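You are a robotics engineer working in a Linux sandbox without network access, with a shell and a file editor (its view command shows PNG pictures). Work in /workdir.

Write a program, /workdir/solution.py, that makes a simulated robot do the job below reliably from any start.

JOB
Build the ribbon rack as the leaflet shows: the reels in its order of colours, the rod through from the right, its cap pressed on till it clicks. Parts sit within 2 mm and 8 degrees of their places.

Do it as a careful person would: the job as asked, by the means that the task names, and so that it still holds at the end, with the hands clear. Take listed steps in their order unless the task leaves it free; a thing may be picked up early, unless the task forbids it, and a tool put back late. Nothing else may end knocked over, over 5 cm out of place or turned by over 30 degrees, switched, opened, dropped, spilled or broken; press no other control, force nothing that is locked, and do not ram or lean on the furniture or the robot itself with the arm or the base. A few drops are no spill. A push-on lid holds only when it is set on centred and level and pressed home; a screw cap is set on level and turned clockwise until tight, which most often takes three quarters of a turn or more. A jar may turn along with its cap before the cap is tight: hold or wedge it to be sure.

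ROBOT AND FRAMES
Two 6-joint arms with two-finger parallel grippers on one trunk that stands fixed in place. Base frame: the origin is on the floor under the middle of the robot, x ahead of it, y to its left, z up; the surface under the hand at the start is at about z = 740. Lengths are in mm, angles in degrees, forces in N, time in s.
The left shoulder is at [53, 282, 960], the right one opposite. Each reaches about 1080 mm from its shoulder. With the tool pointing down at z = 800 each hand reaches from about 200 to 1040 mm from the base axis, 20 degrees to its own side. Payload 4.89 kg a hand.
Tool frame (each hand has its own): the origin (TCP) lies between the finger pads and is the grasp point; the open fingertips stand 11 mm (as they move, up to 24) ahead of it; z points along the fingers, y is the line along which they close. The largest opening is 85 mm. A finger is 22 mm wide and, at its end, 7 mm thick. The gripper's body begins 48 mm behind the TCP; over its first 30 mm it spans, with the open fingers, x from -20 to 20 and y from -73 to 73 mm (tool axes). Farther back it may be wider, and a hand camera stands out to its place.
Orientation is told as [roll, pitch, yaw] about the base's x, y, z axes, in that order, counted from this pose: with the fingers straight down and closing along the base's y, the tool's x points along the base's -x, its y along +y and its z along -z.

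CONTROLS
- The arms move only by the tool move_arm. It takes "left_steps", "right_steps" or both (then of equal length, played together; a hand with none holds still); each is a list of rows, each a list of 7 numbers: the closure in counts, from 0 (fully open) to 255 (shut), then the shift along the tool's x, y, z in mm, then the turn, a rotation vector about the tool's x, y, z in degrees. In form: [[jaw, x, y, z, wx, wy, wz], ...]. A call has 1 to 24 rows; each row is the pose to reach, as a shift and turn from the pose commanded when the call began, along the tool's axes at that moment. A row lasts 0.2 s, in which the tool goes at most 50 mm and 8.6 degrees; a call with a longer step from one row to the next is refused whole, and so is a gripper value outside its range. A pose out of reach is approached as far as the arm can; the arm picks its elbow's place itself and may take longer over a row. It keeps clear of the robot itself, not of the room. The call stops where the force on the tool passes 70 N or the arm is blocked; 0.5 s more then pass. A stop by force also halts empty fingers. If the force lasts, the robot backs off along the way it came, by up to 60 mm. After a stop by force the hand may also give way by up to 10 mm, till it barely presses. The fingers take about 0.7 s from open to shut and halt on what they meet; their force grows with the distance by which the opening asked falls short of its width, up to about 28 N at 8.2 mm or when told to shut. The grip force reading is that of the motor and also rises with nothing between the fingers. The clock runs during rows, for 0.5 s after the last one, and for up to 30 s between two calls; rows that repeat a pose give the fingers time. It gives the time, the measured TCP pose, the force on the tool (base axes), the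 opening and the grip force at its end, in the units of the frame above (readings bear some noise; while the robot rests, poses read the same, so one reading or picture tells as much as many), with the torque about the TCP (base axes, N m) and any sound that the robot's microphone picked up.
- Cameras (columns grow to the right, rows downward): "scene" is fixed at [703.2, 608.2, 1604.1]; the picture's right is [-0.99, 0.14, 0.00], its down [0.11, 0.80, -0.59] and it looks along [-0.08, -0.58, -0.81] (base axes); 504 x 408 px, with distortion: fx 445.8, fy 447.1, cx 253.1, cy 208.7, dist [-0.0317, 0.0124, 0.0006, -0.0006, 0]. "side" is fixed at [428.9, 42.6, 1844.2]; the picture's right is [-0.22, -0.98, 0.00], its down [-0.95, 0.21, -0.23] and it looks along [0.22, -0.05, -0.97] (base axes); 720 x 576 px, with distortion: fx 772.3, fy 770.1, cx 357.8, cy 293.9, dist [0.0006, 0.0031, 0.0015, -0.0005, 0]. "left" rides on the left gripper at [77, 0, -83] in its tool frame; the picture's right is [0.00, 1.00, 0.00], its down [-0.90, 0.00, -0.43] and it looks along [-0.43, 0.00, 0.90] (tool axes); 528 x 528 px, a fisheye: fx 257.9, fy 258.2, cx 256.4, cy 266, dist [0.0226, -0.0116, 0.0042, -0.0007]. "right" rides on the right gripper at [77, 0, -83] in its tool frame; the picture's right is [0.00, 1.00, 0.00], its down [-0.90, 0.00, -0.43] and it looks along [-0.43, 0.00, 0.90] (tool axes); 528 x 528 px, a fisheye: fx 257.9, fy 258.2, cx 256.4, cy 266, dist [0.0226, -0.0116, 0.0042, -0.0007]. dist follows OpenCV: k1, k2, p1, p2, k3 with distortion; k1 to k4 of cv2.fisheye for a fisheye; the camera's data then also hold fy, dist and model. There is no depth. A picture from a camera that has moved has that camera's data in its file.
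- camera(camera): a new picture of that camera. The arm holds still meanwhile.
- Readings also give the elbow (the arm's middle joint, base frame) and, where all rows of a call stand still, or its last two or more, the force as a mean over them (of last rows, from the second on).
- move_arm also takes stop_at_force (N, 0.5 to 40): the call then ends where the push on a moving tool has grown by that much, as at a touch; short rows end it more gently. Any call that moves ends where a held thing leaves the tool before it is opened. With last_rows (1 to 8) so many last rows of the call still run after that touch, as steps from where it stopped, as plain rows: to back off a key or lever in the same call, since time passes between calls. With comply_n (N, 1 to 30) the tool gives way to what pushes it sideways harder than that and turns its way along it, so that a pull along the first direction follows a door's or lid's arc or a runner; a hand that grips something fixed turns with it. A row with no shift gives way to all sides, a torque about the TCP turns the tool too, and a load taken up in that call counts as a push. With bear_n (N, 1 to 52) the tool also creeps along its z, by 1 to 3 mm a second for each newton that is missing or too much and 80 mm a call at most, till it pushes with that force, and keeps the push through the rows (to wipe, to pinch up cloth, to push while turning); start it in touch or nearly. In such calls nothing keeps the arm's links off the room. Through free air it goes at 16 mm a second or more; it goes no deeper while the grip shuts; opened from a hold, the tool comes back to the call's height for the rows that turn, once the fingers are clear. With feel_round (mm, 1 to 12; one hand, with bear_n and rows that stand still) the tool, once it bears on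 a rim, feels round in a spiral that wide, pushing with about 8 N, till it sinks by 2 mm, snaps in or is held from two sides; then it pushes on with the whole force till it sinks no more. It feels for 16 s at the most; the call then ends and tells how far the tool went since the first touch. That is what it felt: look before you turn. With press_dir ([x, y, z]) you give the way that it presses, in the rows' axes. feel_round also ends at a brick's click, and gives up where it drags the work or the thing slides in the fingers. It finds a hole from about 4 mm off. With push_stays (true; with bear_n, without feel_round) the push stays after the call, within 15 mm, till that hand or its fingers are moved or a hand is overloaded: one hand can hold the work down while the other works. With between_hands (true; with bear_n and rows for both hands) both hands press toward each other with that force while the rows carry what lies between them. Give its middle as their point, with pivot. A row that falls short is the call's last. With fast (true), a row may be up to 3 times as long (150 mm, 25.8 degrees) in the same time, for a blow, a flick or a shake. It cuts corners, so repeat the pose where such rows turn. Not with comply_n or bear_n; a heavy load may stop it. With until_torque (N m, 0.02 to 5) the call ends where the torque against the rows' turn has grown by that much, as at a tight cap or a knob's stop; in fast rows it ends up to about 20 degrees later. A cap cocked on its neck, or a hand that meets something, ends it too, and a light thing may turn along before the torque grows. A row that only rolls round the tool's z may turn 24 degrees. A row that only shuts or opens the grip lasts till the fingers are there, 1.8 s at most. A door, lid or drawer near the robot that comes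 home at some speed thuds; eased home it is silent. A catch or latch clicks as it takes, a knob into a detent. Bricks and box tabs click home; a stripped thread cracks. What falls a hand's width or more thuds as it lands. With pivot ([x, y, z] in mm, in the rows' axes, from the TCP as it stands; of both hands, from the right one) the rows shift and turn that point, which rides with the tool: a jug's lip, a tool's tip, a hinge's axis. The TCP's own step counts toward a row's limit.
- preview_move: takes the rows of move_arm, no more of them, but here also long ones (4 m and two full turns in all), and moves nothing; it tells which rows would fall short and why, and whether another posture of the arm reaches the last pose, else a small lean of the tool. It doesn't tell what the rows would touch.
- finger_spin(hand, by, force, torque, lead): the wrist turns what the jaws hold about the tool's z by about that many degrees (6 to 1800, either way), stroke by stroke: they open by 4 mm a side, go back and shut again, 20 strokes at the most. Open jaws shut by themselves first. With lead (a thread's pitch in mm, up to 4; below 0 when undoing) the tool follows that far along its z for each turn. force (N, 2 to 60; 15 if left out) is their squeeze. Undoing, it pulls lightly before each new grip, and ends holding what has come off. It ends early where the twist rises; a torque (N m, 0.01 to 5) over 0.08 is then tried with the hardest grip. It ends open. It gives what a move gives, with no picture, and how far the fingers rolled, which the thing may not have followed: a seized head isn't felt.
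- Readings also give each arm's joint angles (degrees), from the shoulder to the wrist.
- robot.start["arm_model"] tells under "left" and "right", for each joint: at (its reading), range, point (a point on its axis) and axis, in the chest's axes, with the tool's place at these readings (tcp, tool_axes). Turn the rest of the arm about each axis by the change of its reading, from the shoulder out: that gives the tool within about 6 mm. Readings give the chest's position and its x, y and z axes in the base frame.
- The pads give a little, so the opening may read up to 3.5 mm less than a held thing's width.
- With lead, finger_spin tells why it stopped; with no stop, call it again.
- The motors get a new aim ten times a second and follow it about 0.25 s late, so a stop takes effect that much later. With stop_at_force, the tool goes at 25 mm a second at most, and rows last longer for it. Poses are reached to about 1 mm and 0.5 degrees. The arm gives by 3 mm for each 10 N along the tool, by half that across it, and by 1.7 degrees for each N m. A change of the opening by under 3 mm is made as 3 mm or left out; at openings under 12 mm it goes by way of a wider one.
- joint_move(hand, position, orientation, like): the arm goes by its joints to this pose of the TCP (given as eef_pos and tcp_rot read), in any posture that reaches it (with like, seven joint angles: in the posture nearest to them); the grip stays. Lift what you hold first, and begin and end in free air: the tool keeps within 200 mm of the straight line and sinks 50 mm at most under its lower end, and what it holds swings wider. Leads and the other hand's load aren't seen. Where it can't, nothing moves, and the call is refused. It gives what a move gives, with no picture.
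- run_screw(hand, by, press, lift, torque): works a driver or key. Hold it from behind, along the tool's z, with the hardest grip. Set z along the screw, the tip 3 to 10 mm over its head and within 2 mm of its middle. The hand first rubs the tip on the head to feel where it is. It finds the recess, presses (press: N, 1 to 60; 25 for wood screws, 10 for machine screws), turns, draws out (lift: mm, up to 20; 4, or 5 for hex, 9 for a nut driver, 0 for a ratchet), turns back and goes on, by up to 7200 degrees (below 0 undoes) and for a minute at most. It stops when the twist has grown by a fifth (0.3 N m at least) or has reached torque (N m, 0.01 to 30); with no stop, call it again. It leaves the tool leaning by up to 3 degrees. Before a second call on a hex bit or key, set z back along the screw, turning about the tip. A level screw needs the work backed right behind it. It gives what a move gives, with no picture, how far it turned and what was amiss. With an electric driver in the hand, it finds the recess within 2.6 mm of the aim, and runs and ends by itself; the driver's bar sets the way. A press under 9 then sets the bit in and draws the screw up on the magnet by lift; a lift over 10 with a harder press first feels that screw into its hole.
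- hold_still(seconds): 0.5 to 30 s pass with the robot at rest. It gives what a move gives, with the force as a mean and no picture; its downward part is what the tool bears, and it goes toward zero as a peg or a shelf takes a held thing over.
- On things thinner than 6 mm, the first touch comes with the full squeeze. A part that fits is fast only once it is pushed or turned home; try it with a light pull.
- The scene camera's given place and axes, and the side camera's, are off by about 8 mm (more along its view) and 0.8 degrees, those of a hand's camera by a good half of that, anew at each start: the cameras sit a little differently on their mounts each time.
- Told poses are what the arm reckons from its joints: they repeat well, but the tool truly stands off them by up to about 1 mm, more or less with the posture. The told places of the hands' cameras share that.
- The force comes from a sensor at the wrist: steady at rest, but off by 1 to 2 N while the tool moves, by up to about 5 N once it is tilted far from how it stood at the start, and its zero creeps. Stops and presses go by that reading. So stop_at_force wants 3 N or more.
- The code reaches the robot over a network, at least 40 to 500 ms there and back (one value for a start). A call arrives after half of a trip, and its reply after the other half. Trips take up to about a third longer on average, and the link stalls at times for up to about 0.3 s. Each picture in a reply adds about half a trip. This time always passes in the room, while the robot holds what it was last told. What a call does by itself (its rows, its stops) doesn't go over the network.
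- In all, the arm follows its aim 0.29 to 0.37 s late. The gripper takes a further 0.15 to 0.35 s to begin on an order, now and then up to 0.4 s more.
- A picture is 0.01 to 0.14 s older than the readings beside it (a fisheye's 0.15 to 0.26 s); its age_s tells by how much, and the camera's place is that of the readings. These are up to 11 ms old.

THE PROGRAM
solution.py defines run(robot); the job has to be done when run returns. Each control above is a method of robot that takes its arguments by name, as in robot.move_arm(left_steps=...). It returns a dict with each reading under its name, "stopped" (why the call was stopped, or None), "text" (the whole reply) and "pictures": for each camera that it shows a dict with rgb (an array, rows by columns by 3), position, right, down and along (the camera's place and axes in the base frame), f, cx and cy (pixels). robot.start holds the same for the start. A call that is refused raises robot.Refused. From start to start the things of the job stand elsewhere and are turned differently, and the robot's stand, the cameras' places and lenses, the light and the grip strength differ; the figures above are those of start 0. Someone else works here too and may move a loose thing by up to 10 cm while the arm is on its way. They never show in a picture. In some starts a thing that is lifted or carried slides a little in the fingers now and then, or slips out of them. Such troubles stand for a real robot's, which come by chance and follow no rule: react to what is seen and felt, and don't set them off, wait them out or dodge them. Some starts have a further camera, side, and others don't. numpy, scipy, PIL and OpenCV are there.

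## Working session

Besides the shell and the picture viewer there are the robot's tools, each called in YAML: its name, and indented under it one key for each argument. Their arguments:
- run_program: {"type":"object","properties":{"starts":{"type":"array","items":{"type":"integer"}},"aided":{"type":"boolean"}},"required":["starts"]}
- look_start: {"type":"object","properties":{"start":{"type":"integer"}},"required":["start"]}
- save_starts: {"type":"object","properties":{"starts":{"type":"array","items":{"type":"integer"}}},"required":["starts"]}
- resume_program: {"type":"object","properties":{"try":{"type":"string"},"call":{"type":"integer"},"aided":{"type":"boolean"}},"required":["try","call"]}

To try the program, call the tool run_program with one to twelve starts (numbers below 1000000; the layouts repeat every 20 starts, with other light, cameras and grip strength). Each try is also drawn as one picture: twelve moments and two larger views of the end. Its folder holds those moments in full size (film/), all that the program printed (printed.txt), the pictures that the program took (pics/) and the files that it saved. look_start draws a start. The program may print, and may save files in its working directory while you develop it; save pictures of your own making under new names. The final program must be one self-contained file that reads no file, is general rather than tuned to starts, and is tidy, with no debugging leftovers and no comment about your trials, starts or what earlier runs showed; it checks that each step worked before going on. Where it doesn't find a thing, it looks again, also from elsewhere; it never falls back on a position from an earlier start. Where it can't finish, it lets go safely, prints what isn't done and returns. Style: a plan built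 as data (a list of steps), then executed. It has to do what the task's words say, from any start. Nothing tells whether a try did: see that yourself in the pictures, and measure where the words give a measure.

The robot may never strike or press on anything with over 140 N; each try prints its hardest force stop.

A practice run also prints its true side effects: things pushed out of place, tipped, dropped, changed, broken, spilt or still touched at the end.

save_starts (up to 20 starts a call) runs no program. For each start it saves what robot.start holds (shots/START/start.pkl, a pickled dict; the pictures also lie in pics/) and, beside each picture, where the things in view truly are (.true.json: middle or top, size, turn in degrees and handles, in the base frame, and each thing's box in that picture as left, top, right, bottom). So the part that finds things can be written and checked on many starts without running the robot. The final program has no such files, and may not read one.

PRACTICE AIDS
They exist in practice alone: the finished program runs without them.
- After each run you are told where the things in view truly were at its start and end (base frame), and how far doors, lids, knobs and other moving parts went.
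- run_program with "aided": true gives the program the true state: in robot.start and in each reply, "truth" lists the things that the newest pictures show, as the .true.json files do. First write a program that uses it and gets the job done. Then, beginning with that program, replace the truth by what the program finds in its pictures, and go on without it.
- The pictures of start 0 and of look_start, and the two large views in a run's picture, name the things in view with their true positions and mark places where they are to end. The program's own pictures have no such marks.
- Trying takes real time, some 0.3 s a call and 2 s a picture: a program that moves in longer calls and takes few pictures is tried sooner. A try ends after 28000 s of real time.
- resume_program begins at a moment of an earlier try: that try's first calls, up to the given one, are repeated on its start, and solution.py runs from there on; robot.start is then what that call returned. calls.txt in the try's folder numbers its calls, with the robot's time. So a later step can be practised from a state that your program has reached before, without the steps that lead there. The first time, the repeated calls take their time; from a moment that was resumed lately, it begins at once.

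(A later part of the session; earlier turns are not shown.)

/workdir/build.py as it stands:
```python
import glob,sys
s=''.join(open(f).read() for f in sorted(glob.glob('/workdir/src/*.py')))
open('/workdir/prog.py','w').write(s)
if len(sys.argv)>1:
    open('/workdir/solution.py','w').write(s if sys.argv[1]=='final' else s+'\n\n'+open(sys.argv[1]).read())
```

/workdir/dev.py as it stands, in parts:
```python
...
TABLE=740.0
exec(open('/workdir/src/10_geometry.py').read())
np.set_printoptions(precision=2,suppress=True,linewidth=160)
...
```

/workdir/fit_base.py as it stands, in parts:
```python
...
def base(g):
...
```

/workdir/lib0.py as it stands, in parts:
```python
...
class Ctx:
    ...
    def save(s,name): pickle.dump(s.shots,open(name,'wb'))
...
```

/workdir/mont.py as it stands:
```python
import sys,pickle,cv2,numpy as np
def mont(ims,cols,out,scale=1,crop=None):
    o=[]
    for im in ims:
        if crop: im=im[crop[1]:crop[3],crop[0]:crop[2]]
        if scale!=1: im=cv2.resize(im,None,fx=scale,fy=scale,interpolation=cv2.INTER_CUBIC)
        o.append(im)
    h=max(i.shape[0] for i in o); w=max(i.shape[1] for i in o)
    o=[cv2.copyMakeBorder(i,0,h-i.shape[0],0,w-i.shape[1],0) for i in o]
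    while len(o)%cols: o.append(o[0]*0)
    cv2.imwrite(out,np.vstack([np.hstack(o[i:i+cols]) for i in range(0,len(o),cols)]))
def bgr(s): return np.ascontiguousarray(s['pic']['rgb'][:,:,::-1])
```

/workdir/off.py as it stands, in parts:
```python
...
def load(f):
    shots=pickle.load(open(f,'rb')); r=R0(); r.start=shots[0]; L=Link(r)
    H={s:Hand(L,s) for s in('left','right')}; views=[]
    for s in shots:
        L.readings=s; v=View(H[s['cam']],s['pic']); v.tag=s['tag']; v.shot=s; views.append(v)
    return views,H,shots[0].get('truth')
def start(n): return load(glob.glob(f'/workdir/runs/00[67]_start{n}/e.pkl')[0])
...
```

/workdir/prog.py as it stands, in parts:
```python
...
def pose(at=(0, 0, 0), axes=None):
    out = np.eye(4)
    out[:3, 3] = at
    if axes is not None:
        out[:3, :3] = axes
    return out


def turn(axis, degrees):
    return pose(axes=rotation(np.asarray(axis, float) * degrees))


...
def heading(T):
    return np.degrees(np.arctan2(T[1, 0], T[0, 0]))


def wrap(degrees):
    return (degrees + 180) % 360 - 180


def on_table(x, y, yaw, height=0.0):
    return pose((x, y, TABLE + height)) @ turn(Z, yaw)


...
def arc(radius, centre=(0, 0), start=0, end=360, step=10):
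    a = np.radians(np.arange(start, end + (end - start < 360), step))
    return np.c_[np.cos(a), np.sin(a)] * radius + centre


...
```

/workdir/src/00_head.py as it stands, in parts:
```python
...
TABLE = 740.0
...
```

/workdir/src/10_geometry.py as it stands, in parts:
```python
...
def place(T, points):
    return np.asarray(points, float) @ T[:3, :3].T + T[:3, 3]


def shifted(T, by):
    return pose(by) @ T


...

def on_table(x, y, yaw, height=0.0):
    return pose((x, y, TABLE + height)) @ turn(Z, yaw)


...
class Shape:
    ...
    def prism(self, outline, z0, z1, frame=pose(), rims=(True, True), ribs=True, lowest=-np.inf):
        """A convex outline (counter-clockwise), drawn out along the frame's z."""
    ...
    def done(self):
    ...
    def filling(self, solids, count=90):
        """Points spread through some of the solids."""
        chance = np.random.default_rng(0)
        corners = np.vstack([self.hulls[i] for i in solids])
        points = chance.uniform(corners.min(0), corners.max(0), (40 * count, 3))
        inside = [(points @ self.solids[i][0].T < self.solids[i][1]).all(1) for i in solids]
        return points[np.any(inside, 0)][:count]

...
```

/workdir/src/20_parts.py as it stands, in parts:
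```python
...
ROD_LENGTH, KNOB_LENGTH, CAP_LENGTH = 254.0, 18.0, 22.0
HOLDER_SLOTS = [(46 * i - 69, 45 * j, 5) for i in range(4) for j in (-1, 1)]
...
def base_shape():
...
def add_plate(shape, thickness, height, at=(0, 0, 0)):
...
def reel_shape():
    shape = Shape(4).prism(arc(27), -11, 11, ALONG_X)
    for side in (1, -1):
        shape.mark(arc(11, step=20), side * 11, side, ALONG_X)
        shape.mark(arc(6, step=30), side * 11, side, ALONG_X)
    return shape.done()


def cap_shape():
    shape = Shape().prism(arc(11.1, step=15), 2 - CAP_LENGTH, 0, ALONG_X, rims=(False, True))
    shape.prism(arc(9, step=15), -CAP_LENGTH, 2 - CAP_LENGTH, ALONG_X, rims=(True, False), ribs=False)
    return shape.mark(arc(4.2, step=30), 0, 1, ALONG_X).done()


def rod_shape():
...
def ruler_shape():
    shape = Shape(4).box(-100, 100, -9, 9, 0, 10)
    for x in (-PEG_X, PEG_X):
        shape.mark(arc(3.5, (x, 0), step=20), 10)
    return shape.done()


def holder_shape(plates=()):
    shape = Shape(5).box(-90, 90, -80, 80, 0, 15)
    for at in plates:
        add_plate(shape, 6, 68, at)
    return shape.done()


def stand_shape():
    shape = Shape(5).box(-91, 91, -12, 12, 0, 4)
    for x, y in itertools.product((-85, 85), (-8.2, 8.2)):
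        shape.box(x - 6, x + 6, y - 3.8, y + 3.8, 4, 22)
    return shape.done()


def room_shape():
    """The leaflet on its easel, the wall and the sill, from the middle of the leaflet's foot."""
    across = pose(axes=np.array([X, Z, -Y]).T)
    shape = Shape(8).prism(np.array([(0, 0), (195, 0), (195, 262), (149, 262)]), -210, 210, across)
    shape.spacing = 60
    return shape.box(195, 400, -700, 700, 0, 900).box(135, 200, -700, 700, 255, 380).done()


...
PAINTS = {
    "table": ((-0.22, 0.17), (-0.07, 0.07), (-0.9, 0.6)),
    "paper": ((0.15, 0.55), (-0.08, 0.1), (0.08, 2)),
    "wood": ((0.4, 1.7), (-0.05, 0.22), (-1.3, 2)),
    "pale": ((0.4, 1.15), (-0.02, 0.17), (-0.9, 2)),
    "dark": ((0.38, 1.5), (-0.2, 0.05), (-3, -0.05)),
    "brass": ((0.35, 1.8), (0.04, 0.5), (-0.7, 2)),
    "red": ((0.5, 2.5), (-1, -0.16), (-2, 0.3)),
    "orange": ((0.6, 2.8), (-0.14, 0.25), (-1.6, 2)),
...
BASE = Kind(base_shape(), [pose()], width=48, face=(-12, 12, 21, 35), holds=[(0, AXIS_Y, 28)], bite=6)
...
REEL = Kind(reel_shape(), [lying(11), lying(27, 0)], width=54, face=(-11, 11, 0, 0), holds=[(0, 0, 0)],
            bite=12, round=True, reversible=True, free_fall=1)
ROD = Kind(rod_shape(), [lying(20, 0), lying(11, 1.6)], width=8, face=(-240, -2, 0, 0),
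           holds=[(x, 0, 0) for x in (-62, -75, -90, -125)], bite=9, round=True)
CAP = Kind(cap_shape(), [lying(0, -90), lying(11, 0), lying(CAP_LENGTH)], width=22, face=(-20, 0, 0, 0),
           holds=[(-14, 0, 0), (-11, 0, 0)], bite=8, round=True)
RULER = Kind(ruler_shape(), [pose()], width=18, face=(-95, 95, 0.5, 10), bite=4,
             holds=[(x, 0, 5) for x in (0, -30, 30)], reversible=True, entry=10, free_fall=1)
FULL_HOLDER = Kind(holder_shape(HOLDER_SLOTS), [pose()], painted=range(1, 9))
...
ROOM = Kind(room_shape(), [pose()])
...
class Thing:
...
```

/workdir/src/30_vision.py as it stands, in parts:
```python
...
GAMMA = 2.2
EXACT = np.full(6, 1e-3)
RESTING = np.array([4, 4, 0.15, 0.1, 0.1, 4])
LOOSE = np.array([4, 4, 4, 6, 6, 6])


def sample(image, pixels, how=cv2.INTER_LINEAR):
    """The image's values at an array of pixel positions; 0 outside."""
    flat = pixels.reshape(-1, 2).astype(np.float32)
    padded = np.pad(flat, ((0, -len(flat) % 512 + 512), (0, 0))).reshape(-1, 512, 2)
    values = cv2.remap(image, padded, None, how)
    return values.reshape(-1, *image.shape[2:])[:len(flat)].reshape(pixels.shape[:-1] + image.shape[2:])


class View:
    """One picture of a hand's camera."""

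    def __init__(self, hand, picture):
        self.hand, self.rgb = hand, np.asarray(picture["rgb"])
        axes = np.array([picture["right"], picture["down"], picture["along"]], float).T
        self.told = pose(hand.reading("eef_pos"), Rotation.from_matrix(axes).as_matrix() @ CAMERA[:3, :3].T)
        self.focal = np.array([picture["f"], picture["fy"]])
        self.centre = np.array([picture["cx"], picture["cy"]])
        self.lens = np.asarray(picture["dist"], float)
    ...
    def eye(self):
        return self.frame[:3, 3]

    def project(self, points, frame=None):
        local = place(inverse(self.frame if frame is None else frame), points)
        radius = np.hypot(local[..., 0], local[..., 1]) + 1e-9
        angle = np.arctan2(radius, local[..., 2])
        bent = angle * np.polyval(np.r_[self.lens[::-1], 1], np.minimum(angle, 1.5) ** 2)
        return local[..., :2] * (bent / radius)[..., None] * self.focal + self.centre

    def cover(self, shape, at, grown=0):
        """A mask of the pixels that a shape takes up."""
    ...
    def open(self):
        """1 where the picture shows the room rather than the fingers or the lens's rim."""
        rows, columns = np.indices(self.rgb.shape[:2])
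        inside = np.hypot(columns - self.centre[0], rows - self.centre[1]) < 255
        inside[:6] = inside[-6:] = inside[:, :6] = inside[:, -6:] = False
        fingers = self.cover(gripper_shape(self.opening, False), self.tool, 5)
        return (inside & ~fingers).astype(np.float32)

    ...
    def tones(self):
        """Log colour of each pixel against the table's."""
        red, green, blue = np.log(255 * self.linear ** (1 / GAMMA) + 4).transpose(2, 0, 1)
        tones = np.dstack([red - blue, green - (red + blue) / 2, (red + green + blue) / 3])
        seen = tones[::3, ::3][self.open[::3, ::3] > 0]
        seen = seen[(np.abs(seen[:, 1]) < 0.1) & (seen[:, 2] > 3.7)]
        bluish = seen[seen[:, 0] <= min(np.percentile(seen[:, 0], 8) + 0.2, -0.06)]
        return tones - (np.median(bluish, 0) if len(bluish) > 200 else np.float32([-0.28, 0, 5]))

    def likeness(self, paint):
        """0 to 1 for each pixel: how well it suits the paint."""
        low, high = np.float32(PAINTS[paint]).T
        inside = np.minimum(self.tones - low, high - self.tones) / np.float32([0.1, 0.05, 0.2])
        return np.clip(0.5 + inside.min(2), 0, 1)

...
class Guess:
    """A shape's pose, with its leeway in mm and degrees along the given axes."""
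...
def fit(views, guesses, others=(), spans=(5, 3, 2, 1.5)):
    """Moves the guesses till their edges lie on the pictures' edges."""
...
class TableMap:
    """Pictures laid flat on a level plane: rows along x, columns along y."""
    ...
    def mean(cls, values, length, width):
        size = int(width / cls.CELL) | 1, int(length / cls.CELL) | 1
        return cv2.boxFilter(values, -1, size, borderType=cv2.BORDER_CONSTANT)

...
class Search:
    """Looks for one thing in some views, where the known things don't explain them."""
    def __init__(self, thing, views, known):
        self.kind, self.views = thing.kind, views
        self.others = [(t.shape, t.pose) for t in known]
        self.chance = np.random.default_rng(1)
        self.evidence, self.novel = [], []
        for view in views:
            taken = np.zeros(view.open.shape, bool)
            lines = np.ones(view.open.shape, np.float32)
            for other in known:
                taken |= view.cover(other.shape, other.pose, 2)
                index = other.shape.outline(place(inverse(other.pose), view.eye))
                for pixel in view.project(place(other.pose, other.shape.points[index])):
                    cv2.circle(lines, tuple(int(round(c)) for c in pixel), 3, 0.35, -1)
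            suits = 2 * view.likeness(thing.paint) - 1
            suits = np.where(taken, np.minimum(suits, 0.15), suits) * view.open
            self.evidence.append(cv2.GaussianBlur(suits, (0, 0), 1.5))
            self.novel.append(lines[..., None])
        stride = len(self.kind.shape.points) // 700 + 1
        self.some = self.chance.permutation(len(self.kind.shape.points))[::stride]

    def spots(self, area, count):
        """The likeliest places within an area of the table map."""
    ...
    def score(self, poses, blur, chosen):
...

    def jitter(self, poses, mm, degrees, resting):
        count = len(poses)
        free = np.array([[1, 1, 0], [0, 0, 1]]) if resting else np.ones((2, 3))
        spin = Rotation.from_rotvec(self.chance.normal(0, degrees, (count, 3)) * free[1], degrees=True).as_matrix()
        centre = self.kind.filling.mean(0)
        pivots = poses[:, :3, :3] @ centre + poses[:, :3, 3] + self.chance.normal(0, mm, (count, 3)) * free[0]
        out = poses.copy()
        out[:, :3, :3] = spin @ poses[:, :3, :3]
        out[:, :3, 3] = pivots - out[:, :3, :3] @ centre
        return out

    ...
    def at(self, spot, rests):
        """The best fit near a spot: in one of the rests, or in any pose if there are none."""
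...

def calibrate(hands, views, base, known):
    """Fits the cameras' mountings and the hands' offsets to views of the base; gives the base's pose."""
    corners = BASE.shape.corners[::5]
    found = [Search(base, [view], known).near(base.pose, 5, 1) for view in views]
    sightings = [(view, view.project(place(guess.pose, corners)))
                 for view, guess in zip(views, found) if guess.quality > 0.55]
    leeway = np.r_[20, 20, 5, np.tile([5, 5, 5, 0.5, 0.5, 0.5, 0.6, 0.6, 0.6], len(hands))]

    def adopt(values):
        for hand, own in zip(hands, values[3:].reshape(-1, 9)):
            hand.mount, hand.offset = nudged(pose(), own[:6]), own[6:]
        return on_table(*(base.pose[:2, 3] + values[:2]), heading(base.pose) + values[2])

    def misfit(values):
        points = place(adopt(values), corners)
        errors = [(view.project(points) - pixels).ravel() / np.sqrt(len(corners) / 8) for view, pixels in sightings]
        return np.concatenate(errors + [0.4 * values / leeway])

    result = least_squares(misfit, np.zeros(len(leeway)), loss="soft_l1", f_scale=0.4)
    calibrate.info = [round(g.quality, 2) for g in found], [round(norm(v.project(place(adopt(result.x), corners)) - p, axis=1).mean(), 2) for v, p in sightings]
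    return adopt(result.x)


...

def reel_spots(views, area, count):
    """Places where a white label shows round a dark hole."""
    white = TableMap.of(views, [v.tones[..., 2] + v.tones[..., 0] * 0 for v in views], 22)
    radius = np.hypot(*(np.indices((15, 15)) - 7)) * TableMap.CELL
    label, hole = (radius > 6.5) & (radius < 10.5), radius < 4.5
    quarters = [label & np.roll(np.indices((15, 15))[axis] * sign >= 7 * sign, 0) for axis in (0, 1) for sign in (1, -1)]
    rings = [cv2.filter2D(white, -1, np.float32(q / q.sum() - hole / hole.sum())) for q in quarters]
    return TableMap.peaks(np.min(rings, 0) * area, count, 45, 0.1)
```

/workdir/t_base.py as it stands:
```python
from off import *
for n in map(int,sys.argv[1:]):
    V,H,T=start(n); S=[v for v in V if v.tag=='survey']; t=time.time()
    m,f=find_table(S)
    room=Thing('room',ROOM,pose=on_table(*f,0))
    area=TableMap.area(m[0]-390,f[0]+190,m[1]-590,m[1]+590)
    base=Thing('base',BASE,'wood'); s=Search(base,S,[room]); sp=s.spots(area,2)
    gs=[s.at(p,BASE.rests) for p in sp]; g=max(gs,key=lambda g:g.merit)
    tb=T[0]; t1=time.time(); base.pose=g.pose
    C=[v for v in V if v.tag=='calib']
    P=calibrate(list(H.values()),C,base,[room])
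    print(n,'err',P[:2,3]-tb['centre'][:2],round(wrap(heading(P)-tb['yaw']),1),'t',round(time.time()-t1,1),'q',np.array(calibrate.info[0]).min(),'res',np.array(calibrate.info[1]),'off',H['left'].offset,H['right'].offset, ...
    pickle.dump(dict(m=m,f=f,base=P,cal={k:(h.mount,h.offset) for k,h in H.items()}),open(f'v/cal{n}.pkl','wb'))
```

```bash
cd /workdir; python3 - <<'E'
s=open('src/30_vision.py').read()
s=s.replace('''        """0 to 1 for each pixel: how well it suits the paint."""
''','''        """0 to 1 for each pixel: how well it suits the paint, or any but the table's."""
        if paint not in PAINTS:
            return 1 - self.likeness("table")
''')
s=s[:s.index("def reel_spots")]
open('src/30_vision.py','w').write(s)
s=open('src/20_parts.py').read()
s=s.replace("width=8, face","painted=(0,), width=8, face") if False else s
open('src/20_parts.py','w').write(s)
E
python3 build.py
cat >> off.py <<'E'
def calibrated(n):
    V,H,T=start(n); c=pickle.load(open(f'/workdir/v/cal{n}.pkl','rb'))
    for k,h in H.items(): h.mount,h.offset=c['cal'][k]
    m,f=c['m'],c['f']
    known=[Thing('room',ROOM,pose=on_table(*f,0)),Thing('base',BASE,'wood',c['base'])]
    return V,H,T,known,TableMap.area(m[0]-390,f[0]+170,m[1]-585,m[1]+585)
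E
cat > t_all.py <<'E'
from off import *
for n in map(int,sys.argv[1:]):
    V,H,T,known,area=calibrated(n); S=[v for v in V if v.tag=='survey']; t=time.time(); out=f'{n}'
    def find(name,kind,paint,count,rests=None):
        th=Thing(name,kind,paint); s=Search(th,S,known)
        gs=sorted((s.at(p,rests or kind.rests[:1]) for p in s.spots(area,count)),key=lambda g:-g.merit)
        return th,gs
    def show(gs): return ' '.join(f'{g.merit:.2f}/{g.quality:.2f}' for g in gs)
    th,gs=find('holder',FULL_HOLDER,'wood',2); th.pose=gs[0].pose; known.append(th)
    tc=np.mean([t['centre'][:2] for t in T[1:9]],0)
    out+=f" holder {show(gs)} {th.pose[:2,3]-tc} {wrap(2*(heading(th.pose)-T[1]['yaw']))/2:.1f}"
    th,gs=find('ruler',RULER,'brass',3); th.pose=gs[0].pose; known.append(th); out+=f" ruler {show(gs)}"
    th,gs=find('reel',REEL,None,12); tr=np.array([t['centre'][:2] for t in T[9:]])
    out+=f"\n   reels {show(gs)} err {max(norm(tr-g.pose[:2,3],axis=1).min() for g in gs[:7]):.1f}"
    known+=[Thing('reel',REEL,None,g.pose) for g in gs[:7]]
    th,gs=find('rod',ROD,'dark',3); th.pose=gs[0].pose; known.append(th); out+=f"\n   rod {show(gs)} {th.pose[:3,3].round()} {heading(th.pose):.0f}"
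    th,gs=find('cap',CAP,'dark',3); th.pose=gs[0].pose; known.append(th); out+=f" cap {show(gs)} {th.pose[:2,3].round()}"
    print(out,round(time.time()-t),flush=True)
    pickle.dump([(k.name,k.pose) for k in known],open(f'v/known{n}.pkl','wb'))
E
export OMP_NUM_THREADS=1 OPENBLAS_NUM_THREADS=1; python3 t_all.py $(seq 40 49) > o1 2>&1 & python3 t_all.py $(seq 50 59) > o2 2>&1; wait; cat o1 o2
```

```text
40 holder 1.44/0.71 0.71/0.38 [0.08 0.68] 0.2 ruler 2.11/0.95 2.11/0.95 0.07/0.17
   reels 2.30/0.99 2.25/0.94 2.21/0.94 2.18/0.98 2.16/0.93 1.88/0.82 1.86/0.85 0.52/0.28 0.41/0.26 0.38/0.24 0.36/0.24 0.31/0.23 err 1.4
   rod 1.39/0.49 0.46/0.21 0.41/0.26 [ 834. -102.  760.] -89 cap 1.71/0.91 0.73/0.52 0.44/0.54 [ 615. -179.] 10
41 holder 1.37/0.61 0.15/0.18 [-0.39 -0.05] 0.6 ruler 2.22/0.97 2.12/0.85 -0.00/0.12
   reels 2.30/0.96 2.28/0.96 2.26/0.99 2.25/0.93 2.25/0.93 2.14/0.89 2.11/0.91 2.04/0.93 0.51/0.33 0.50/0.34 0.45/0.28 0.36/0.25 err 0.8
   rod 1.45/0.52 0.70/0.27 0.35/0.22 [800. -70. 760.] -92 cap 1.89/0.89 0.70/0.45 0.60/0.50 [489. -72.] 10
42 holder 1.43/0.63 0.45/0.27 [0.07 0.66] -0.2 ruler 2.24/0.99 2.19/1.00 0.14/0.21
   reels 2.34/0.99 2.29/0.95 2.27/0.94 2.26/0.99 2.16/0.92 2.11/0.90 2.10/0.96 0.42/0.27 0.38/0.24 0.38/0.24 0.32/0.17 0.31/0.18 err 0.7
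   rod 1.37/0.45 0.48/0.20 0.36/0.25 [ 767. -108.  760.] -89 cap 1.81/0.89 0.50/0.43 0.48/0.40 [427. -92.] 10
43 holder 1.40/0.65 0.44/0.27 [ 0.31 -0.27] 0.0 ruler 2.09/0.87 2.09/0.87 2.03/0.82
   reels 2.33/0.99 2.28/0.95 2.26/0.92 2.13/0.89 2.09/0.89 2.06/0.87 1.97/0.85 0.49/0.31 0.48/0.33 0.48/0.30 0.43/0.27 0.38/0.23 err 1.0
   rod 1.44/0.46 0.62/0.21 0.19/0.10 [ 793. -152.  760.] -91 cap 1.76/0.74 0.34/0.35 0.34/0.33 [ 398. -219.] 10
44 holder 1.37/0.67 0.20/0.23 [-0.46 -0.44] -0.5 ruler 2.09/0.99 2.09/0.99 0.03/0.13
   reels 2.26/0.97 2.22/0.90 2.09/0.87 2.08/0.93 2.08/0.86 2.08/0.90 1.89/0.84 0.46/0.26 0.45/0.27 0.45/0.27 0.43/0.31 0.41/0.27 err 1.6
   rod 1.47/0.56 0.62/0.21 0.46/0.35 [ 819. -210.  760.] -94 cap 1.79/0.81 0.51/0.55 0.25/0.30 [ 502. -104.] 10
45 holder 1.37/0.69 0.12/0.16 [0.21 0.07] -0.1 ruler 0.56/0.54 0.17/0.00 -0.17/0.14
   reels 2.15/0.85 2.04/0.82 2.01/0.78 2.01/0.78 1.97/0.80 1.88/0.84 1.80/0.72 1.51/0.62 0.41/0.25 0.34/0.14 0.28/0.11 0.27/0.12 err 0.9
   rod 0.74/0.50 0.57/0.20 0.29/0.31 [859. -46. 760.] -87 cap 1.79/0.83 0.21/0.36 0.04/0.00 [ 584. -188.] 10
46 holder 1.36/0.65 0.10/0.19 [0.36 0.29] 0.0 ruler -0.04/0.16 -0.09/0.11 -0.12/0.10
   reels 2.16/0.89 2.13/0.86 2.08/0.84 1.96/0.87 1.93/0.88 1.87/0.77 1.62/0.73 0.48/0.31 0.45/0.26 0.43/0.27 0.26/0.12 0.19/0.10 err 2.6
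   rod 1.45/0.56 0.75/0.28 0.26/0.18 [ 845. -143.  760.] -93 cap 1.77/0.82 0.48/0.50 0.27/0.29 [ 697. -182.] 10
47 holder 1.35/0.65 0.14/0.15 [0.31 0.68] -0.2 ruler 2.24/0.99 2.24/0.99 2.24/0.99
   reels 2.33/0.98 2.28/0.95 2.26/0.93 2.23/0.95 2.12/0.90 2.03/0.89 1.87/0.81 0.60/0.35 0.50/0.33 0.46/0.27 0.45/0.26 0.40/0.27 err 1.5
   rod 1.40/0.49 0.56/0.27 0.24/0.14 [ 846. -107.  760.] -92 cap 1.62/0.84 0.54/0.55 0.36/0.35 [ 619. -131.] 9
48 holder 1.41/0.65 0.24/0.22 [-0.46 -0.26] -0.2 ruler 2.25/0.99 2.25/0.99 2.02/0.99
   reels 2.33/0.99 2.28/0.95 2.26/0.98 2.25/0.92 2.21/0.96 2.11/0.91 2.11/0.94 0.58/0.38 0.56/0.39 0.44/0.30 0.36/0.19 0.24/0.23 err 1.0
   rod 1.63/0.70 0.66/0.31 0.38/0.29 [837.  -9. 760.] -93 cap 1.43/0.67 0.46/0.43 0.42/0.48 [632.  28.] 10
49 holder 1.46/0.69 0.59/0.39 [-0.26 -0.  ] -0.2 ruler 2.01/0.82 -0.01/0.12 -0.09/0.08
   reels 2.18/0.92 2.17/0.87 2.16/0.93 2.15/0.98 2.09/0.84 1.73/0.79 1.70/0.76 0.61/0.31 0.59/0.27 0.59/0.33 0.58/0.32 0.49/0.34 err 2.7
   rod 1.30/0.49 1.01/0.36 0.54/0.46 [ 865. -107.  760.] -97 cap 1.66/0.68 0.52/0.59 0.01/0.00 [ 764. -252.] 10
50 holder 1.34/0.70 0.09/0.11 [-0.68  0.67] -0.2 ruler 1.53/0.89 1.47/0.84 -0.10/0.12
   reels 2.24/0.92 2.23/0.91 2.16/0.91 2.04/0.80 2.01/0.83 1.96/0.78 1.93/0.88 1.78/0.72 0.34/0.24 0.32/0.22 0.30/0.21 0.29/0.21 err 0.9
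   rod 1.51/0.61 0.53/0.18 0.35/0.20 [ 818. -157.  760.] -97 cap 1.78/0.84 0.59/0.39 0.39/0.48 [ 582. -176.] 10
51 holder 1.35/0.59 0.31/0.27 [0.28 0.23] 0.7 ruler 2.18/0.99 0.07/0.21 0.03/0.18
   reels 2.30/0.96 2.27/0.98 2.26/0.97 2.15/0.84 2.14/0.92 2.06/0.87 1.99/0.91 1.98/0.84 0.41/0.29 0.39/0.28 0.30/0.23 0.27/0.20 err 1.0
   rod 1.34/0.45 0.59/0.16 0.33/0.24 [ 796. -167.  760.] -70 cap 1.88/0.85 0.64/0.65 0.51/0.50 [ 409. -290.] 10
52 holder 1.33/0.62 -0.12/0.07 [ 0.82 -0.26] 0.1 ruler 1.96/0.71 1.96/0.71 1.93/0.74
   reels 2.23/0.92 2.03/0.80 1.99/0.77 1.93/0.86 1.91/0.74 1.79/0.76 1.57/0.58 0.61/0.29 0.61/0.31 0.51/0.27 0.49/0.25 0.48/0.27 err 1.0
   rod 1.32/0.52 0.42/0.24 0.20/0.17 [ 879. -105.  760.] -95 cap 1.70/0.91 0.47/0.50 0.43/0.43 [ 625. -222.] 10
53 holder 1.35/0.63 0.13/0.15 [-0.35 -0.58] 0.1 ruler 1.98/0.99 0.14/0.17 0.05/0.14
   reels 2.21/0.88 2.18/0.87 2.09/0.85 2.08/0.86 2.04/0.85 1.97/0.86 1.92/0.80 0.63/0.40 0.35/0.25 0.35/0.25 0.32/0.23 0.28/0.22 err 1.8
   rod 1.46/0.65 0.64/0.23 0.34/0.25 [801. -55. 760.] -83 cap 1.89/0.86 0.46/0.50 0.44/0.53 [ 537. -218.] 11
54 holder 1.27/0.54 0.13/0.16 [ 0.07 -0.73] -0.3 ruler 2.07/0.99 1.90/0.98 0.04/0.12
   reels 2.24/0.91 2.23/0.93 2.12/0.89 2.07/0.88 1.98/0.82 1.84/0.81 1.82/0.75 0.32/0.24 0.31/0.22 0.29/0.22 0.28/0.00 0.26/0.18 err 1.1
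   rod 1.36/0.59 0.67/0.21 0.22/0.17 [ 850. -190.  760.] -74 cap 1.87/0.83 0.35/0.00 -0.00/0.00 [ 753. -343.] 10
55 holder 1.41/0.68 0.49/0.30 [-0.3   0.29] -0.1 ruler 2.09/0.93 1.86/0.72 0.07/0.13
   reels 2.24/0.93 2.22/0.99 2.22/0.90 2.09/0.87 2.01/0.82 1.93/0.74 1.90/0.80 1.87/0.83 0.40/0.27 0.32/0.22 0.29/0.21 0.26/0.19 err 1.1
   rod 1.53/0.66 0.49/0.20 0.38/0.24 [ 769. -198.  760.] -90 cap 1.40/0.65 0.54/0.55 0.47/0.48 [ 497. -260.] 10
56 holder 1.36/0.57 -0.10/0.08 [-0.23  0.57] -0.2 ruler 2.16/0.99 0.08/0.16 0.07/0.13
   reels 2.31/0.97 2.30/0.98 2.29/0.96 2.16/0.89 2.11/0.91 1.99/0.86 1.74/0.72 0.47/0.32 0.44/0.32 0.42/0.24 0.42/0.25 0.42/0.28 err 1.2
   rod 1.40/0.49 0.65/0.29 0.41/0.21 [ 809. -128.  760.] -102 cap 1.78/0.88 0.55/0.38 0.42/0.41 [ 698. -142.] 10
57 holder 1.45/0.67 0.54/0.41 [ 0.67 -0.12] -0.0 ruler 1.95/0.86 0.16/0.13 0.11/0.14
   reels 2.26/0.93 2.22/0.89 2.13/0.89 2.09/0.85 2.04/0.87 2.00/0.82 1.94/0.79 0.42/0.26 0.41/0.25 0.39/0.23 0.34/0.21 0.30/0.19 err 1.1
   rod 1.32/0.45 0.70/0.21 0.52/0.46 [ 836. -253.  760.] -89 cap 1.84/0.90 0.37/0.35 0.19/0.30 [ 600. -220.] 9
58 holder 1.42/0.63 0.46/0.29 [-0.31 -0.2 ] 0.3 ruler 2.25/1.00 2.02/0.92 0.03/0.12
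   reels 2.32/0.99 2.30/0.95 2.21/0.96 2.14/0.90 2.12/0.92 2.06/0.88 2.04/0.90 0.86/0.29 0.46/0.29 0.39/0.25 0.37/0.25 0.36/0.25 err 0.8
   rod 1.48/0.53 0.68/0.25 0.43/0.25 [ 792. -147.  760.] -94 cap 1.88/0.88 0.47/0.41 0.39/0.42 [ 458. -213.] 9
59 holder 1.43/0.64 0.28/0.18 [0.51 0.72] -0.2 ruler 2.17/0.97 2.12/0.92 0.06/0.14
   reels 2.33/0.99 2.26/0.93 2.26/0.93 2.25/0.98 2.24/0.97 2.14/0.99 2.10/0.89 1.92/0.79 0.45/0.27 0.42/0.30 0.40/0.29 0.36/0.22 err 0.8
   rod 1.55/0.59 0.66/0.21 0.28/0.22 [ 783. -148.  760.] -100 cap 1.90/0.86 0.49/0.50 0.41/0.40 [ 492. -242.] 9
```

```bash
cd /workdir; python3 - <<'E'
from off import *
ims=[]
for n in (45,46):
    V,H,T,known,area=calibrated(n); S=[v for v in V if v.tag=='survey']
    ims+= [S[i].rgb[:,:,::-1] for i in (0,1,5)]
mont(ims,3,'v/a.png')
E
```

```text
(no output)
```

View /workdir/v/a.png

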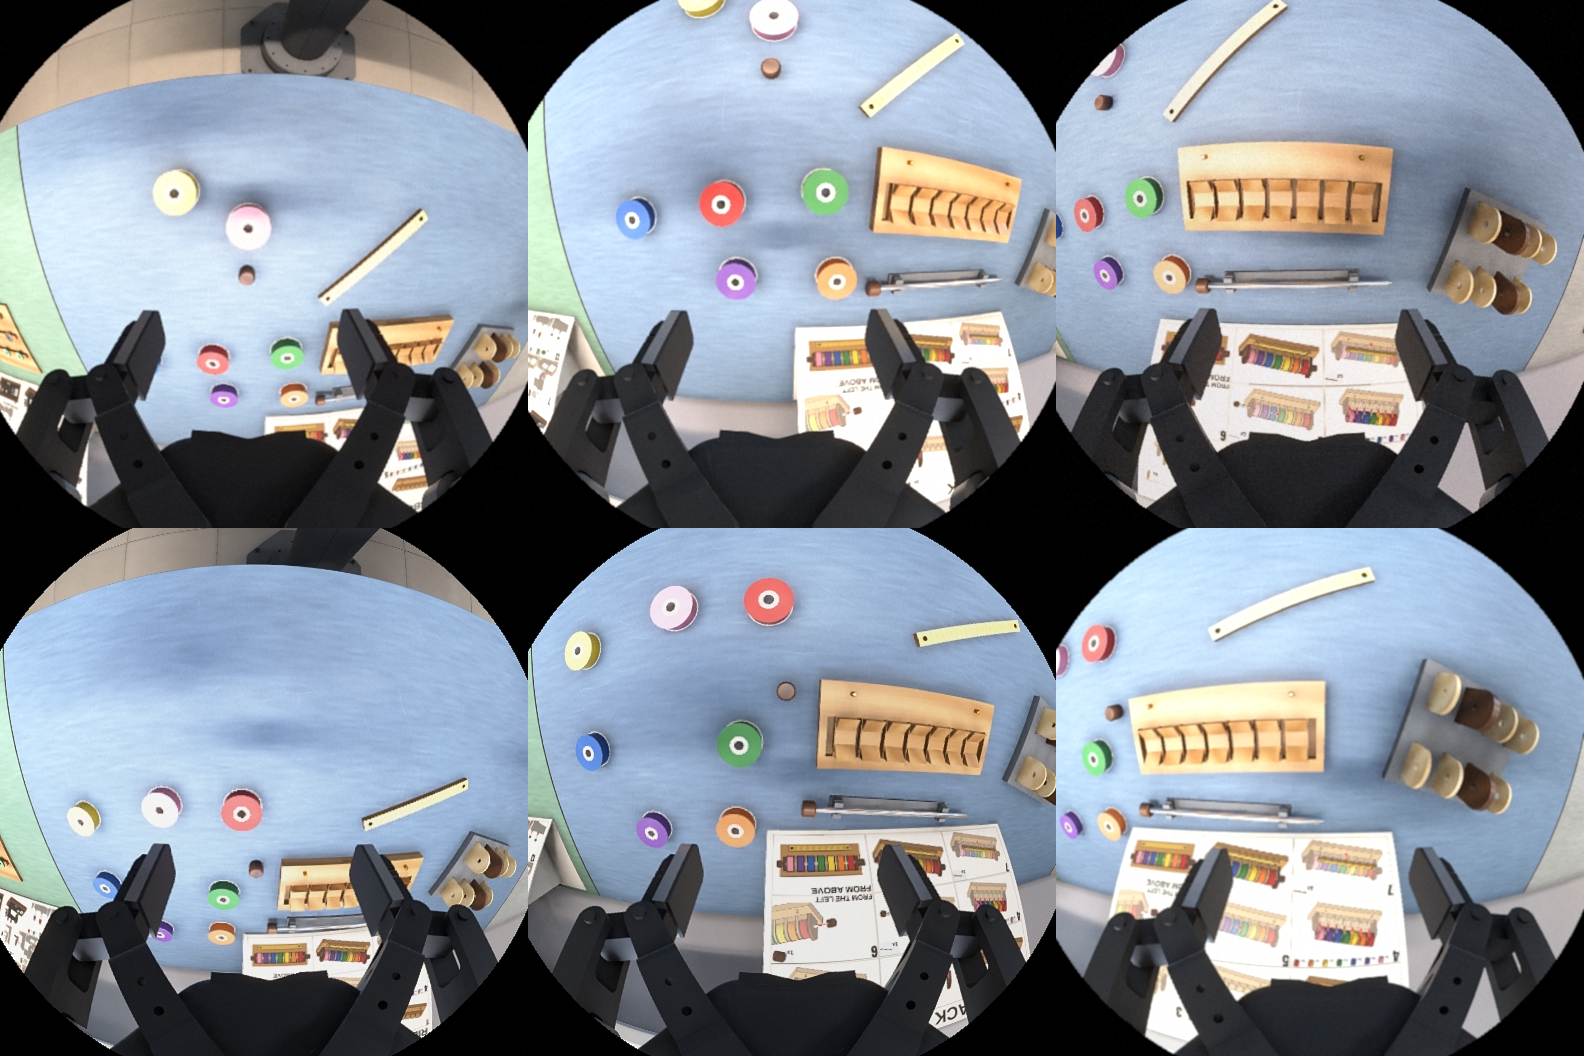

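```bash
cd /workdir; python3 - <<'E'
s=open('src/30_vision.py').read()
s=s.replace('''        """0 to 1 for each pixel: how well it suits the paint, or any but the table's."""
        if paint not in PAINTS:
            return 1 - self.likeness("table")
''','''        """0 to 1 for each pixel: how well it suits the paint."""
''')
s=s.replace('''            suits = 2 * view.likeness(thing.paint) - 1
            suits = np.where(taken, np.minimum(suits, 0.15), suits) * view.open
''','''            foreign = 1 - view.likeness("table")
            painted = view.likeness(thing.paint) if thing.paint else foreign
            suits = np.where(taken, 0.5 * painted - 0.3, 1.4 * foreign + 0.6 * painted - 1) * view.open
''')
open('src/30_vision.py','w').write(s)
E
python3 build.py
cat > t_col.py <<'E'
from off import *
import matplotlib; matplotlib.use('Agg')
E
python3 -c "import matplotlib" ; cat > t_col.py <<'E'
from off import *
F=[]
for n in range(40,60):
    V,H,T,known,area=calibrated(n); S=[v for v in V if v.tag=='survey']
    row=[]
    for t in T[9:]:
        P=pose(t['centre'])@turn(Y,-90); px=[]
        ring=t['centre']+np.c_[arc(30,step=45),np.zeros(8)]
        for v in sorted(S,key=lambda v:-sample(v.open,v.project(ring)).mean()**2/norm(v.eye-t['centre']))[:3]:
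            m=cv2.erode(v.cover(REEL.shape,P).astype(np.uint8),np.ones((3,3)))*v.open>0
            px.append(v.tones[m])
        px=np.vstack(px)-(0.28,0,0); sat=np.hypot(px[:,0],px[:,1]*1.15)
        row.append(np.median(px[sat>np.percentile(sat,70)],0))
    F.append(row)
F=np.array(F); np.save('v/col.npy',F)
hue=np.degrees(np.arctan2(F[...,1]*1.15,F[...,0])); sat=np.hypot(F[...,0],F[...,1]*1.15)
for i,c in enumerate('red orange yellow green blue purple pink'.split()):
    print(c,'hue',np.percentile((hue[:,i]+90*2+60)%360-240,[0,50,100]),'sat',np.percentile(sat[:,i],[0,50,100]),'L',np.percentile(F[:,i,2],[0,50,100]))
print('min yellow-orange',(hue[:,2]-hue[:,1]).min(),'orange-red',(hue[:,1]-hue[:,0]).min(),'red-pink',(hue[:,0]-hue[:,6]).min(),(sat[:,0]/sat[:,6]).min())
E
python3 t_col.py
```

```text
red hue [-28.41 -26.43 -24.21] sat [0.87 1.17 1.37] L [-0.48 -0.32 -0.12]
orange hue [0.42 4.06 6.1 ] sat [0.62 1.19 1.48] L [-0.61 -0.15  0.01]
yellow hue [22.25 27.03 33.98] sat [0.24 0.85 1.41] L [-0.19  0.2   0.44]
green hue [87.41 89.8  94.6 ] sat [0.54 0.61 0.66] L [-0.49 -0.27 -0.07]
blue hue [-177.16 -175.34 -174.21] sat [0.68 0.83 0.93] L [-0.81 -0.22 -0.09]
purple hue [-114.97 -112.5  -108.52] sat [0.55 0.62 0.68] L [-1.05 -0.19 -0.13]
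pink hue [-70.34 -52.63 -40.16] sat [0.12 0.2  0.47] L [-0.26  0.25  0.45]
min yellow-orange 17.99756327840666 orange-red 26.212649207828846 red-pink 13.664736196419973 2.727550334613225Traceback (most recent call last):
  File "<string>", line 1, in <module>
    import matplotlib
ModuleNotFoundError: No module named 'matplotlib'
```

```bash
cd /workdir
python3 - <<'E'
s=open('src/30_vision.py').read()
s=s.replace('''EXACT = np.full(6, 1e-3)
RESTING = np.array([4, 4, 0.15, 0.1, 0.1, 4])
LOOSE = np.array([4, 4, 4, 6, 6, 6])
''','')
s=s.replace('''        low, high = np.float32(PAINTS[paint]).T
''','''        if paint in RIBBONS:
            hue, depth = hue_of(self.tones)
            return np.clip(np.minimum(2 - np.abs(wrap(hue - RIBBONS[paint])) / 10, 10 * depth - 0.5), 0, 1)
        low, high = np.float32(PAINTS[paint]).T
''')
s=s.replace('''class View:
''','''def hue_of(tones):
    """Hue and depth of colours."""
    warm, green = tones[..., 0] - WHITE, 1.15 * tones[..., 1]
    return np.degrees(np.arctan2(green, warm)), np.hypot(warm, green)


class View:
''')
s=s.replace("np.float32([-0.28, 0, 5])","np.float32([-WHITE, 0, 5])")
a=s.index("    def jitter(self"); b=s.index("def calibrate(")
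s=s[:a]+'''    def hue_error(self, at, paint):
        """By how many degrees the thing's deepest colours differ from a ribbon's."""
        views = [self.views[v] for v in self.best_views(at[:3, 3], 3)]
        tones = [v.tones[cv2.erode(np.uint8(v.cover(self.kind.shape, at)), np.ones((3, 3))) * v.open > 0] for v in views]
        tones = np.vstack(tones + [np.zeros((1, 3))])
        depth = hue_of(tones)[1]
        return abs(wrap(hue_of(np.median(tones[depth >= np.percentile(depth, 70)], 0))[0] - RIBBONS[paint]))

    def jitter(self, poses, mm, degrees, leeway, axes=np.eye(3)):
        """Poses shifted and turned at random, along those axes that have leeway."""
        shift, spin = (self.chance.normal(0, size, (len(poses), 3)) * (free > 2) @ axes.T
                       for size, free in ((mm, leeway[:3]), (degrees, leeway[3:])))
        centre = self.kind.filling.mean(0)
        out = poses.copy()
        out[:, :3, :3] = Rotation.from_rotvec(spin, degrees=True).as_matrix() @ poses[:, :3, :3]
        out[:, :3, 3] += shift + (poses[:, :3, :3] - out[:, :3, :3]) @ centre
        return out

    def best_views(self, point, count):
        ring = point + np.c_[arc(30, step=45), np.zeros(8)]
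        merit = [sample(v.open, v.project(ring)).mean() ** 2 / norm(v.eye - point) for v in self.views]
        return [v for v in np.argsort(merit)[::-1][:count] if merit[v] >= 0.5 * max(merit)]

    def at(self, spot, rests):
        """The best fit near a spot: in one of the rests, or in any pose if there are none."""
        centre = self.kind.filling.mean(0)
        spread = np.ptp(self.kind.filling, axis=0).max() / 7 + 2
        if rests:
            seeds = [on_table(*spot, yaw) @ shifted(rest, -place(rest, centre) * (1, 1, 0))
                     for rest in rests for yaw in range(0, 360, 3)]
            return self.climb(self.jitter(np.array(seeds * 6), spread, 2, RESTING), spread, 8, 20, RESTING)
        seeds = np.tile(pose(np.r_[spot, TABLE + 40] - centre), (5000, 1, 1))
        return self.climb(self.jitter(seeds, np.array([spread, spread, 22]), 300, LOOSE), spread, 20, 20, LOOSE)

    def near(self, at, mm, degrees, leeway, axes=np.eye(3)):
        """The best fit close to a pose."""
        seeds = self.jitter(np.tile(at, (500, 1, 1)), mm, degrees, leeway, axes)
        seeds[0] = at
        guess = self.climb(seeds, mm / 2, 4, 4, leeway, axes, at)
        guess.pose = rolled_like(guess.pose, at) if self.kind.round else guess.pose
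        return guess

    def climb(self, seeds, spread, count, apart, leeway, axes=np.eye(3), expected=None):
        """Improves the best few of some poses by trial, then by fitting."""
        shape = self.kind.shape
        chosen = self.best_views(place(seeds[0], self.kind.filling.mean(0)), 3)
        scores = np.concatenate([self.score(part, 3, chosen) for part in np.array_split(seeds, len(seeds) // 500)])
        climbers, marks = [], shape.middle + np.array([[0, 0, 0], [40, 0, 0], [0, 0, 40 * (not self.kind.round)]])
        for seed in seeds[np.argsort(-scores)]:
            if all(norm(place(seed, marks) - place(c, marks), axis=1).max() > apart for c in climbers):
                climbers.append(seed)
            if len(climbers) == count:
                break
        climbers = np.array(climbers)
        for mm in np.geomspace(spread, 0.5, int(np.log(2 * spread) * np.sum(leeway > 2) / 1.5) + 2):
            trials = self.jitter(np.repeat(climbers, 30, 0), mm, np.degrees(mm / shape.radius), leeway, axes)
            trials[::30] = climbers
            scores = self.score(trials, 3 if mm > 2 else 1, chosen).reshape(-1, 30)
            climbers = trials.reshape(-1, 30, 4, 4)[np.arange(len(climbers)), scores.argmax(1)]
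        starts = [*climbers[np.argsort(-scores.max(1))[:3]]] + ([] if expected is None else [expected])
        guesses = [Guess(shape, start, leeway, axes) for start in starts]
        for guess in guesses:
            fit([self.views[v] for v in chosen], [guess], self.others, (4, 3, 2, 1.5))
            guess.merit = self.score(guess.pose[None], 1, chosen)[0] + guess.quality
        return max(guesses, key=lambda g: g.merit)


'''+s[b:]
s=s.replace("near(base.pose, 5, 1) for","near(base.pose, 5, 1, LOOSE) for")
s='\n'.join(l for l in s.split('\n') if 'calibrate.info' not in l)
open('src/30_vision.py','w').write(s)

s=open('src/10_geometry.py').read()
s=s.replace('''def on_table(''','''def rolled_like(T, other):
    """T turned about its x axis so that its y axis is nearest to another's."""
    return T @ turn(X, np.degrees(np.arctan2(T[:3, 2] @ other[:3, 1], T[:3, 1] @ other[:3, 1])))


def on_table(''')
open('src/10_geometry.py','w').write(s)

s=open('src/20_parts.py').read()
s=s.replace('''    shape = Shape(8).prism(np.array([(0, 0), (195, 0), (195, 262), (149, 262)]), -210, 210, across)
    shape.spacing = 60
''','''    shape = Shape(10)
    for z in np.arange(0, 260, 26):
        step = np.array([(0.57 * z, z), (195, z), (195, z + 26), (0.57 * (z + 26), z + 26)])
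        shape.prism(step, -210, 210, across, ribs=False)
    shape.spacing = 60
''')
a=s.index('    "red": (('); 
s=s[:a]+'''}
WHITE = 0.28                        # white's red over blue, against the table's
RIBBONS = {"red": -26, "orange": 4, "yellow": 27, "green": 90, "blue": -175, "purple": -112, "pink": -52}  # hues

# How far a fit may shift (mm) and turn (degrees) a pose along each axis.
RESTING = np.array([4, 4, 0.5, 0.2, 0.2, 4])
LOOSE = np.array([4, 4, 4, 6, 6, 6])
PINCHED = np.array([4, 0.8, 4, 1.5, 8, 1.5])


@dataclass(eq=False)
class Kind:
    shape: Shape
    rests: list                     # the poses in which it can lie on a table, the usual one first
    painted: tuple = (0,)           # which of its solids show its paint
    width: float = 0.0              # between the pads
    face: tuple = (0, 0, 0, 0)      # x and z ranges over which the pads can bear
    holds: tuple = ()               # x, z and how far the fingertips reach past there; the best first
    round: bool = False             # the same all round its x axis
    reversible: bool = False        # fits its seat either way round
    approach: tuple = (0, 0, 20)    # from its seat to where it is lined up
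    leans: tuple = (0,)             # angles about its x at which it can go in
    short: float = 1.0              # it may be let go this far short of its seat
    filling: np.ndarray = field(init=False)

    def __post_init__(self):
        self.filling = self.shape.filling(self.painted)


def lying(height, tilt=90):
    return pose((0, 0, height)) @ turn(Y, -tilt)


def plate_kind(thickness, height, grips):
    return Kind(add_plate(Shape(), thickness, height).done(), [lying(thickness / 2), pose()], width=48,
                face=(-thickness / 2, thickness / 2, 1, height - 24), holds=[(0, z, 5) for z in grips],
                reversible=True, approach=(0, 0, 34), short=6)


BASE = Kind(base_shape(), [pose()], width=48, face=(-12, 12, 21, 35), holds=[(0, 28, 6)])
CHEEK = plate_kind(9, 78, (38, 42, 34, 24, 14))
DIVIDER = plate_kind(5, 66, (35, 38, 31, 24, 14))
REEL = Kind(reel_shape(), [lying(11), lying(27, 0)], width=54, face=(-11, 11, 0, 0), holds=[(0, 0, 12), (0, 0, 7)],
            round=True, reversible=True, approach=(0, 0, 56))
ROD = Kind(rod_shape(), [lying(20, 0), lying(11, 1.6)], width=8, face=(-240, -2, 0, 0),
           holds=[(x, 0, 9) for x in (-70, -90, -55, -120)], round=True, approach=(ROD_LENGTH + 10, 0, 0),
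           leans=(0, 20, -20), short=110)
CAP = Kind(cap_shape(), [lying(0, -90), lying(11, 0), lying(CAP_LENGTH)], width=22, face=(-20, 0, 0, 0),
           holds=[(-13, 0, 8), (-13, 0, 4)], round=True, approach=(-28, 0, 0), leans=(0, 20, -20), short=10)
RULER = Kind(ruler_shape(), [pose()], width=18, face=(-95, 95, 0.5, 10), holds=[(x, 9, 5) for x in (0, -30, 30)],
             reversible=True, approach=(0, 0, 17), leans=(0, 5, -5), short=6.5)
FULL_HOLDER = Kind(holder_shape(HOLDER_SLOTS), [pose()], painted=range(1, 9))
HOLDER = Kind(holder_shape(), [pose()])
STAND = Kind(stand_shape(), [pose()])
ROOM = Kind(room_shape(), [pose()])


@dataclass(eq=False)
class Thing:
    name: str
    kind: Kind
    paint: str = None
    pose: np.ndarray = None         # where it is, or was last seen
    leeway: np.ndarray = None       # how it is free to move there; None while it is lost
    seat: np.ndarray = None         # its place in the rack, once it sits there
    spurned: list = field(default_factory=list)     # tool poses with which taking it has failed

    @property
    def shape(self):
        return self.kind.shape

    @property
    def middle(self):
        return place(self.pose, self.shape.middle)


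'''
open('src/20_parts.py','w').write(s)
E
df -h /workdir | tail -1; ls runs/006_start40/pics | head -5; head -5 runs/006_start40/calls.txt | cut -c1-200; grep -h "heard" -r runs/005_start2*/log.txt | head -3; grep -h STOP runs/005_start2*/log.txt
```

```text
/dev/vda        252G  2.1G   80G   3% /
000_left.json
000_left.png
000_right.json
000_right.png
000_scene.json
1 2.0 s move_arm
2 2.1 s camera
3 4.5 s move_arm
4 4.6 s camera
5 7.4 s move_arm
128.4 back ['heard: thud']
111.2 carry ['heard: thud']
137.6 back ['heard: thud']
128.4 back STOP stopped in row 7 (left hand): the held thing left the tool; the commanded pose is now the measured one
162.3 lift2 STOP stopped in row 6 (left hand): the held thing left the tool; the commanded pose is now the measured one
13.2 carry STOP stopped in row 11 (left hand): the held thing left the tool; the commanded pose is now the measured one
67.0 set STOP stopped in row 3 (left hand): the force on the tool changed by as much as was asked; the commanded pose now lies on the row's line, as far along as the tool got
141.2 low STOP stopped in row 4 (left hand): the held thing left the tool; the commanded pose is now the measured one
142.7 set STOP stopped in row 2 (left hand): the force on the tool changed by as much as was asked; the commanded pose now lies on the row's line, as far along as the tool got
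154.5 lift STOP stopped in row 4 (left hand): the held thing left the tool; the commanded pose is now the measured one
22.0 set STOP stopped in row 4 (left hand): the force on the tool changed by as much as was asked; the commanded pose now lies on the row's line, as far along as the tool got
120.8 set STOP stopped in row 4 (left hand): the force on the tool changed by as much as was asked; the commanded pose now lies on the row's line, as far along as the tool got
157.5 lift STOP stopped in row 4 (left hand): the held thing left the tool; the commanded pose is now the measured one
110.7 set STOP stopped in row 4 (left hand): the force on the tool changed by as much as was asked; the commanded pose now lies on the row's line, as far along as the tool got
85.9 lift STOP stopped in row 4 (left hand): the held thing left the tool; the commanded pose is now the measured one
111.2 carry STOP stopped in row 12 (left hand): the held thing left the tool; the commanded pose is now the measured one
137.6 back STOP stopped in row 6 (left hand): the held thing left the tool; the commanded pose is now the measured one
```

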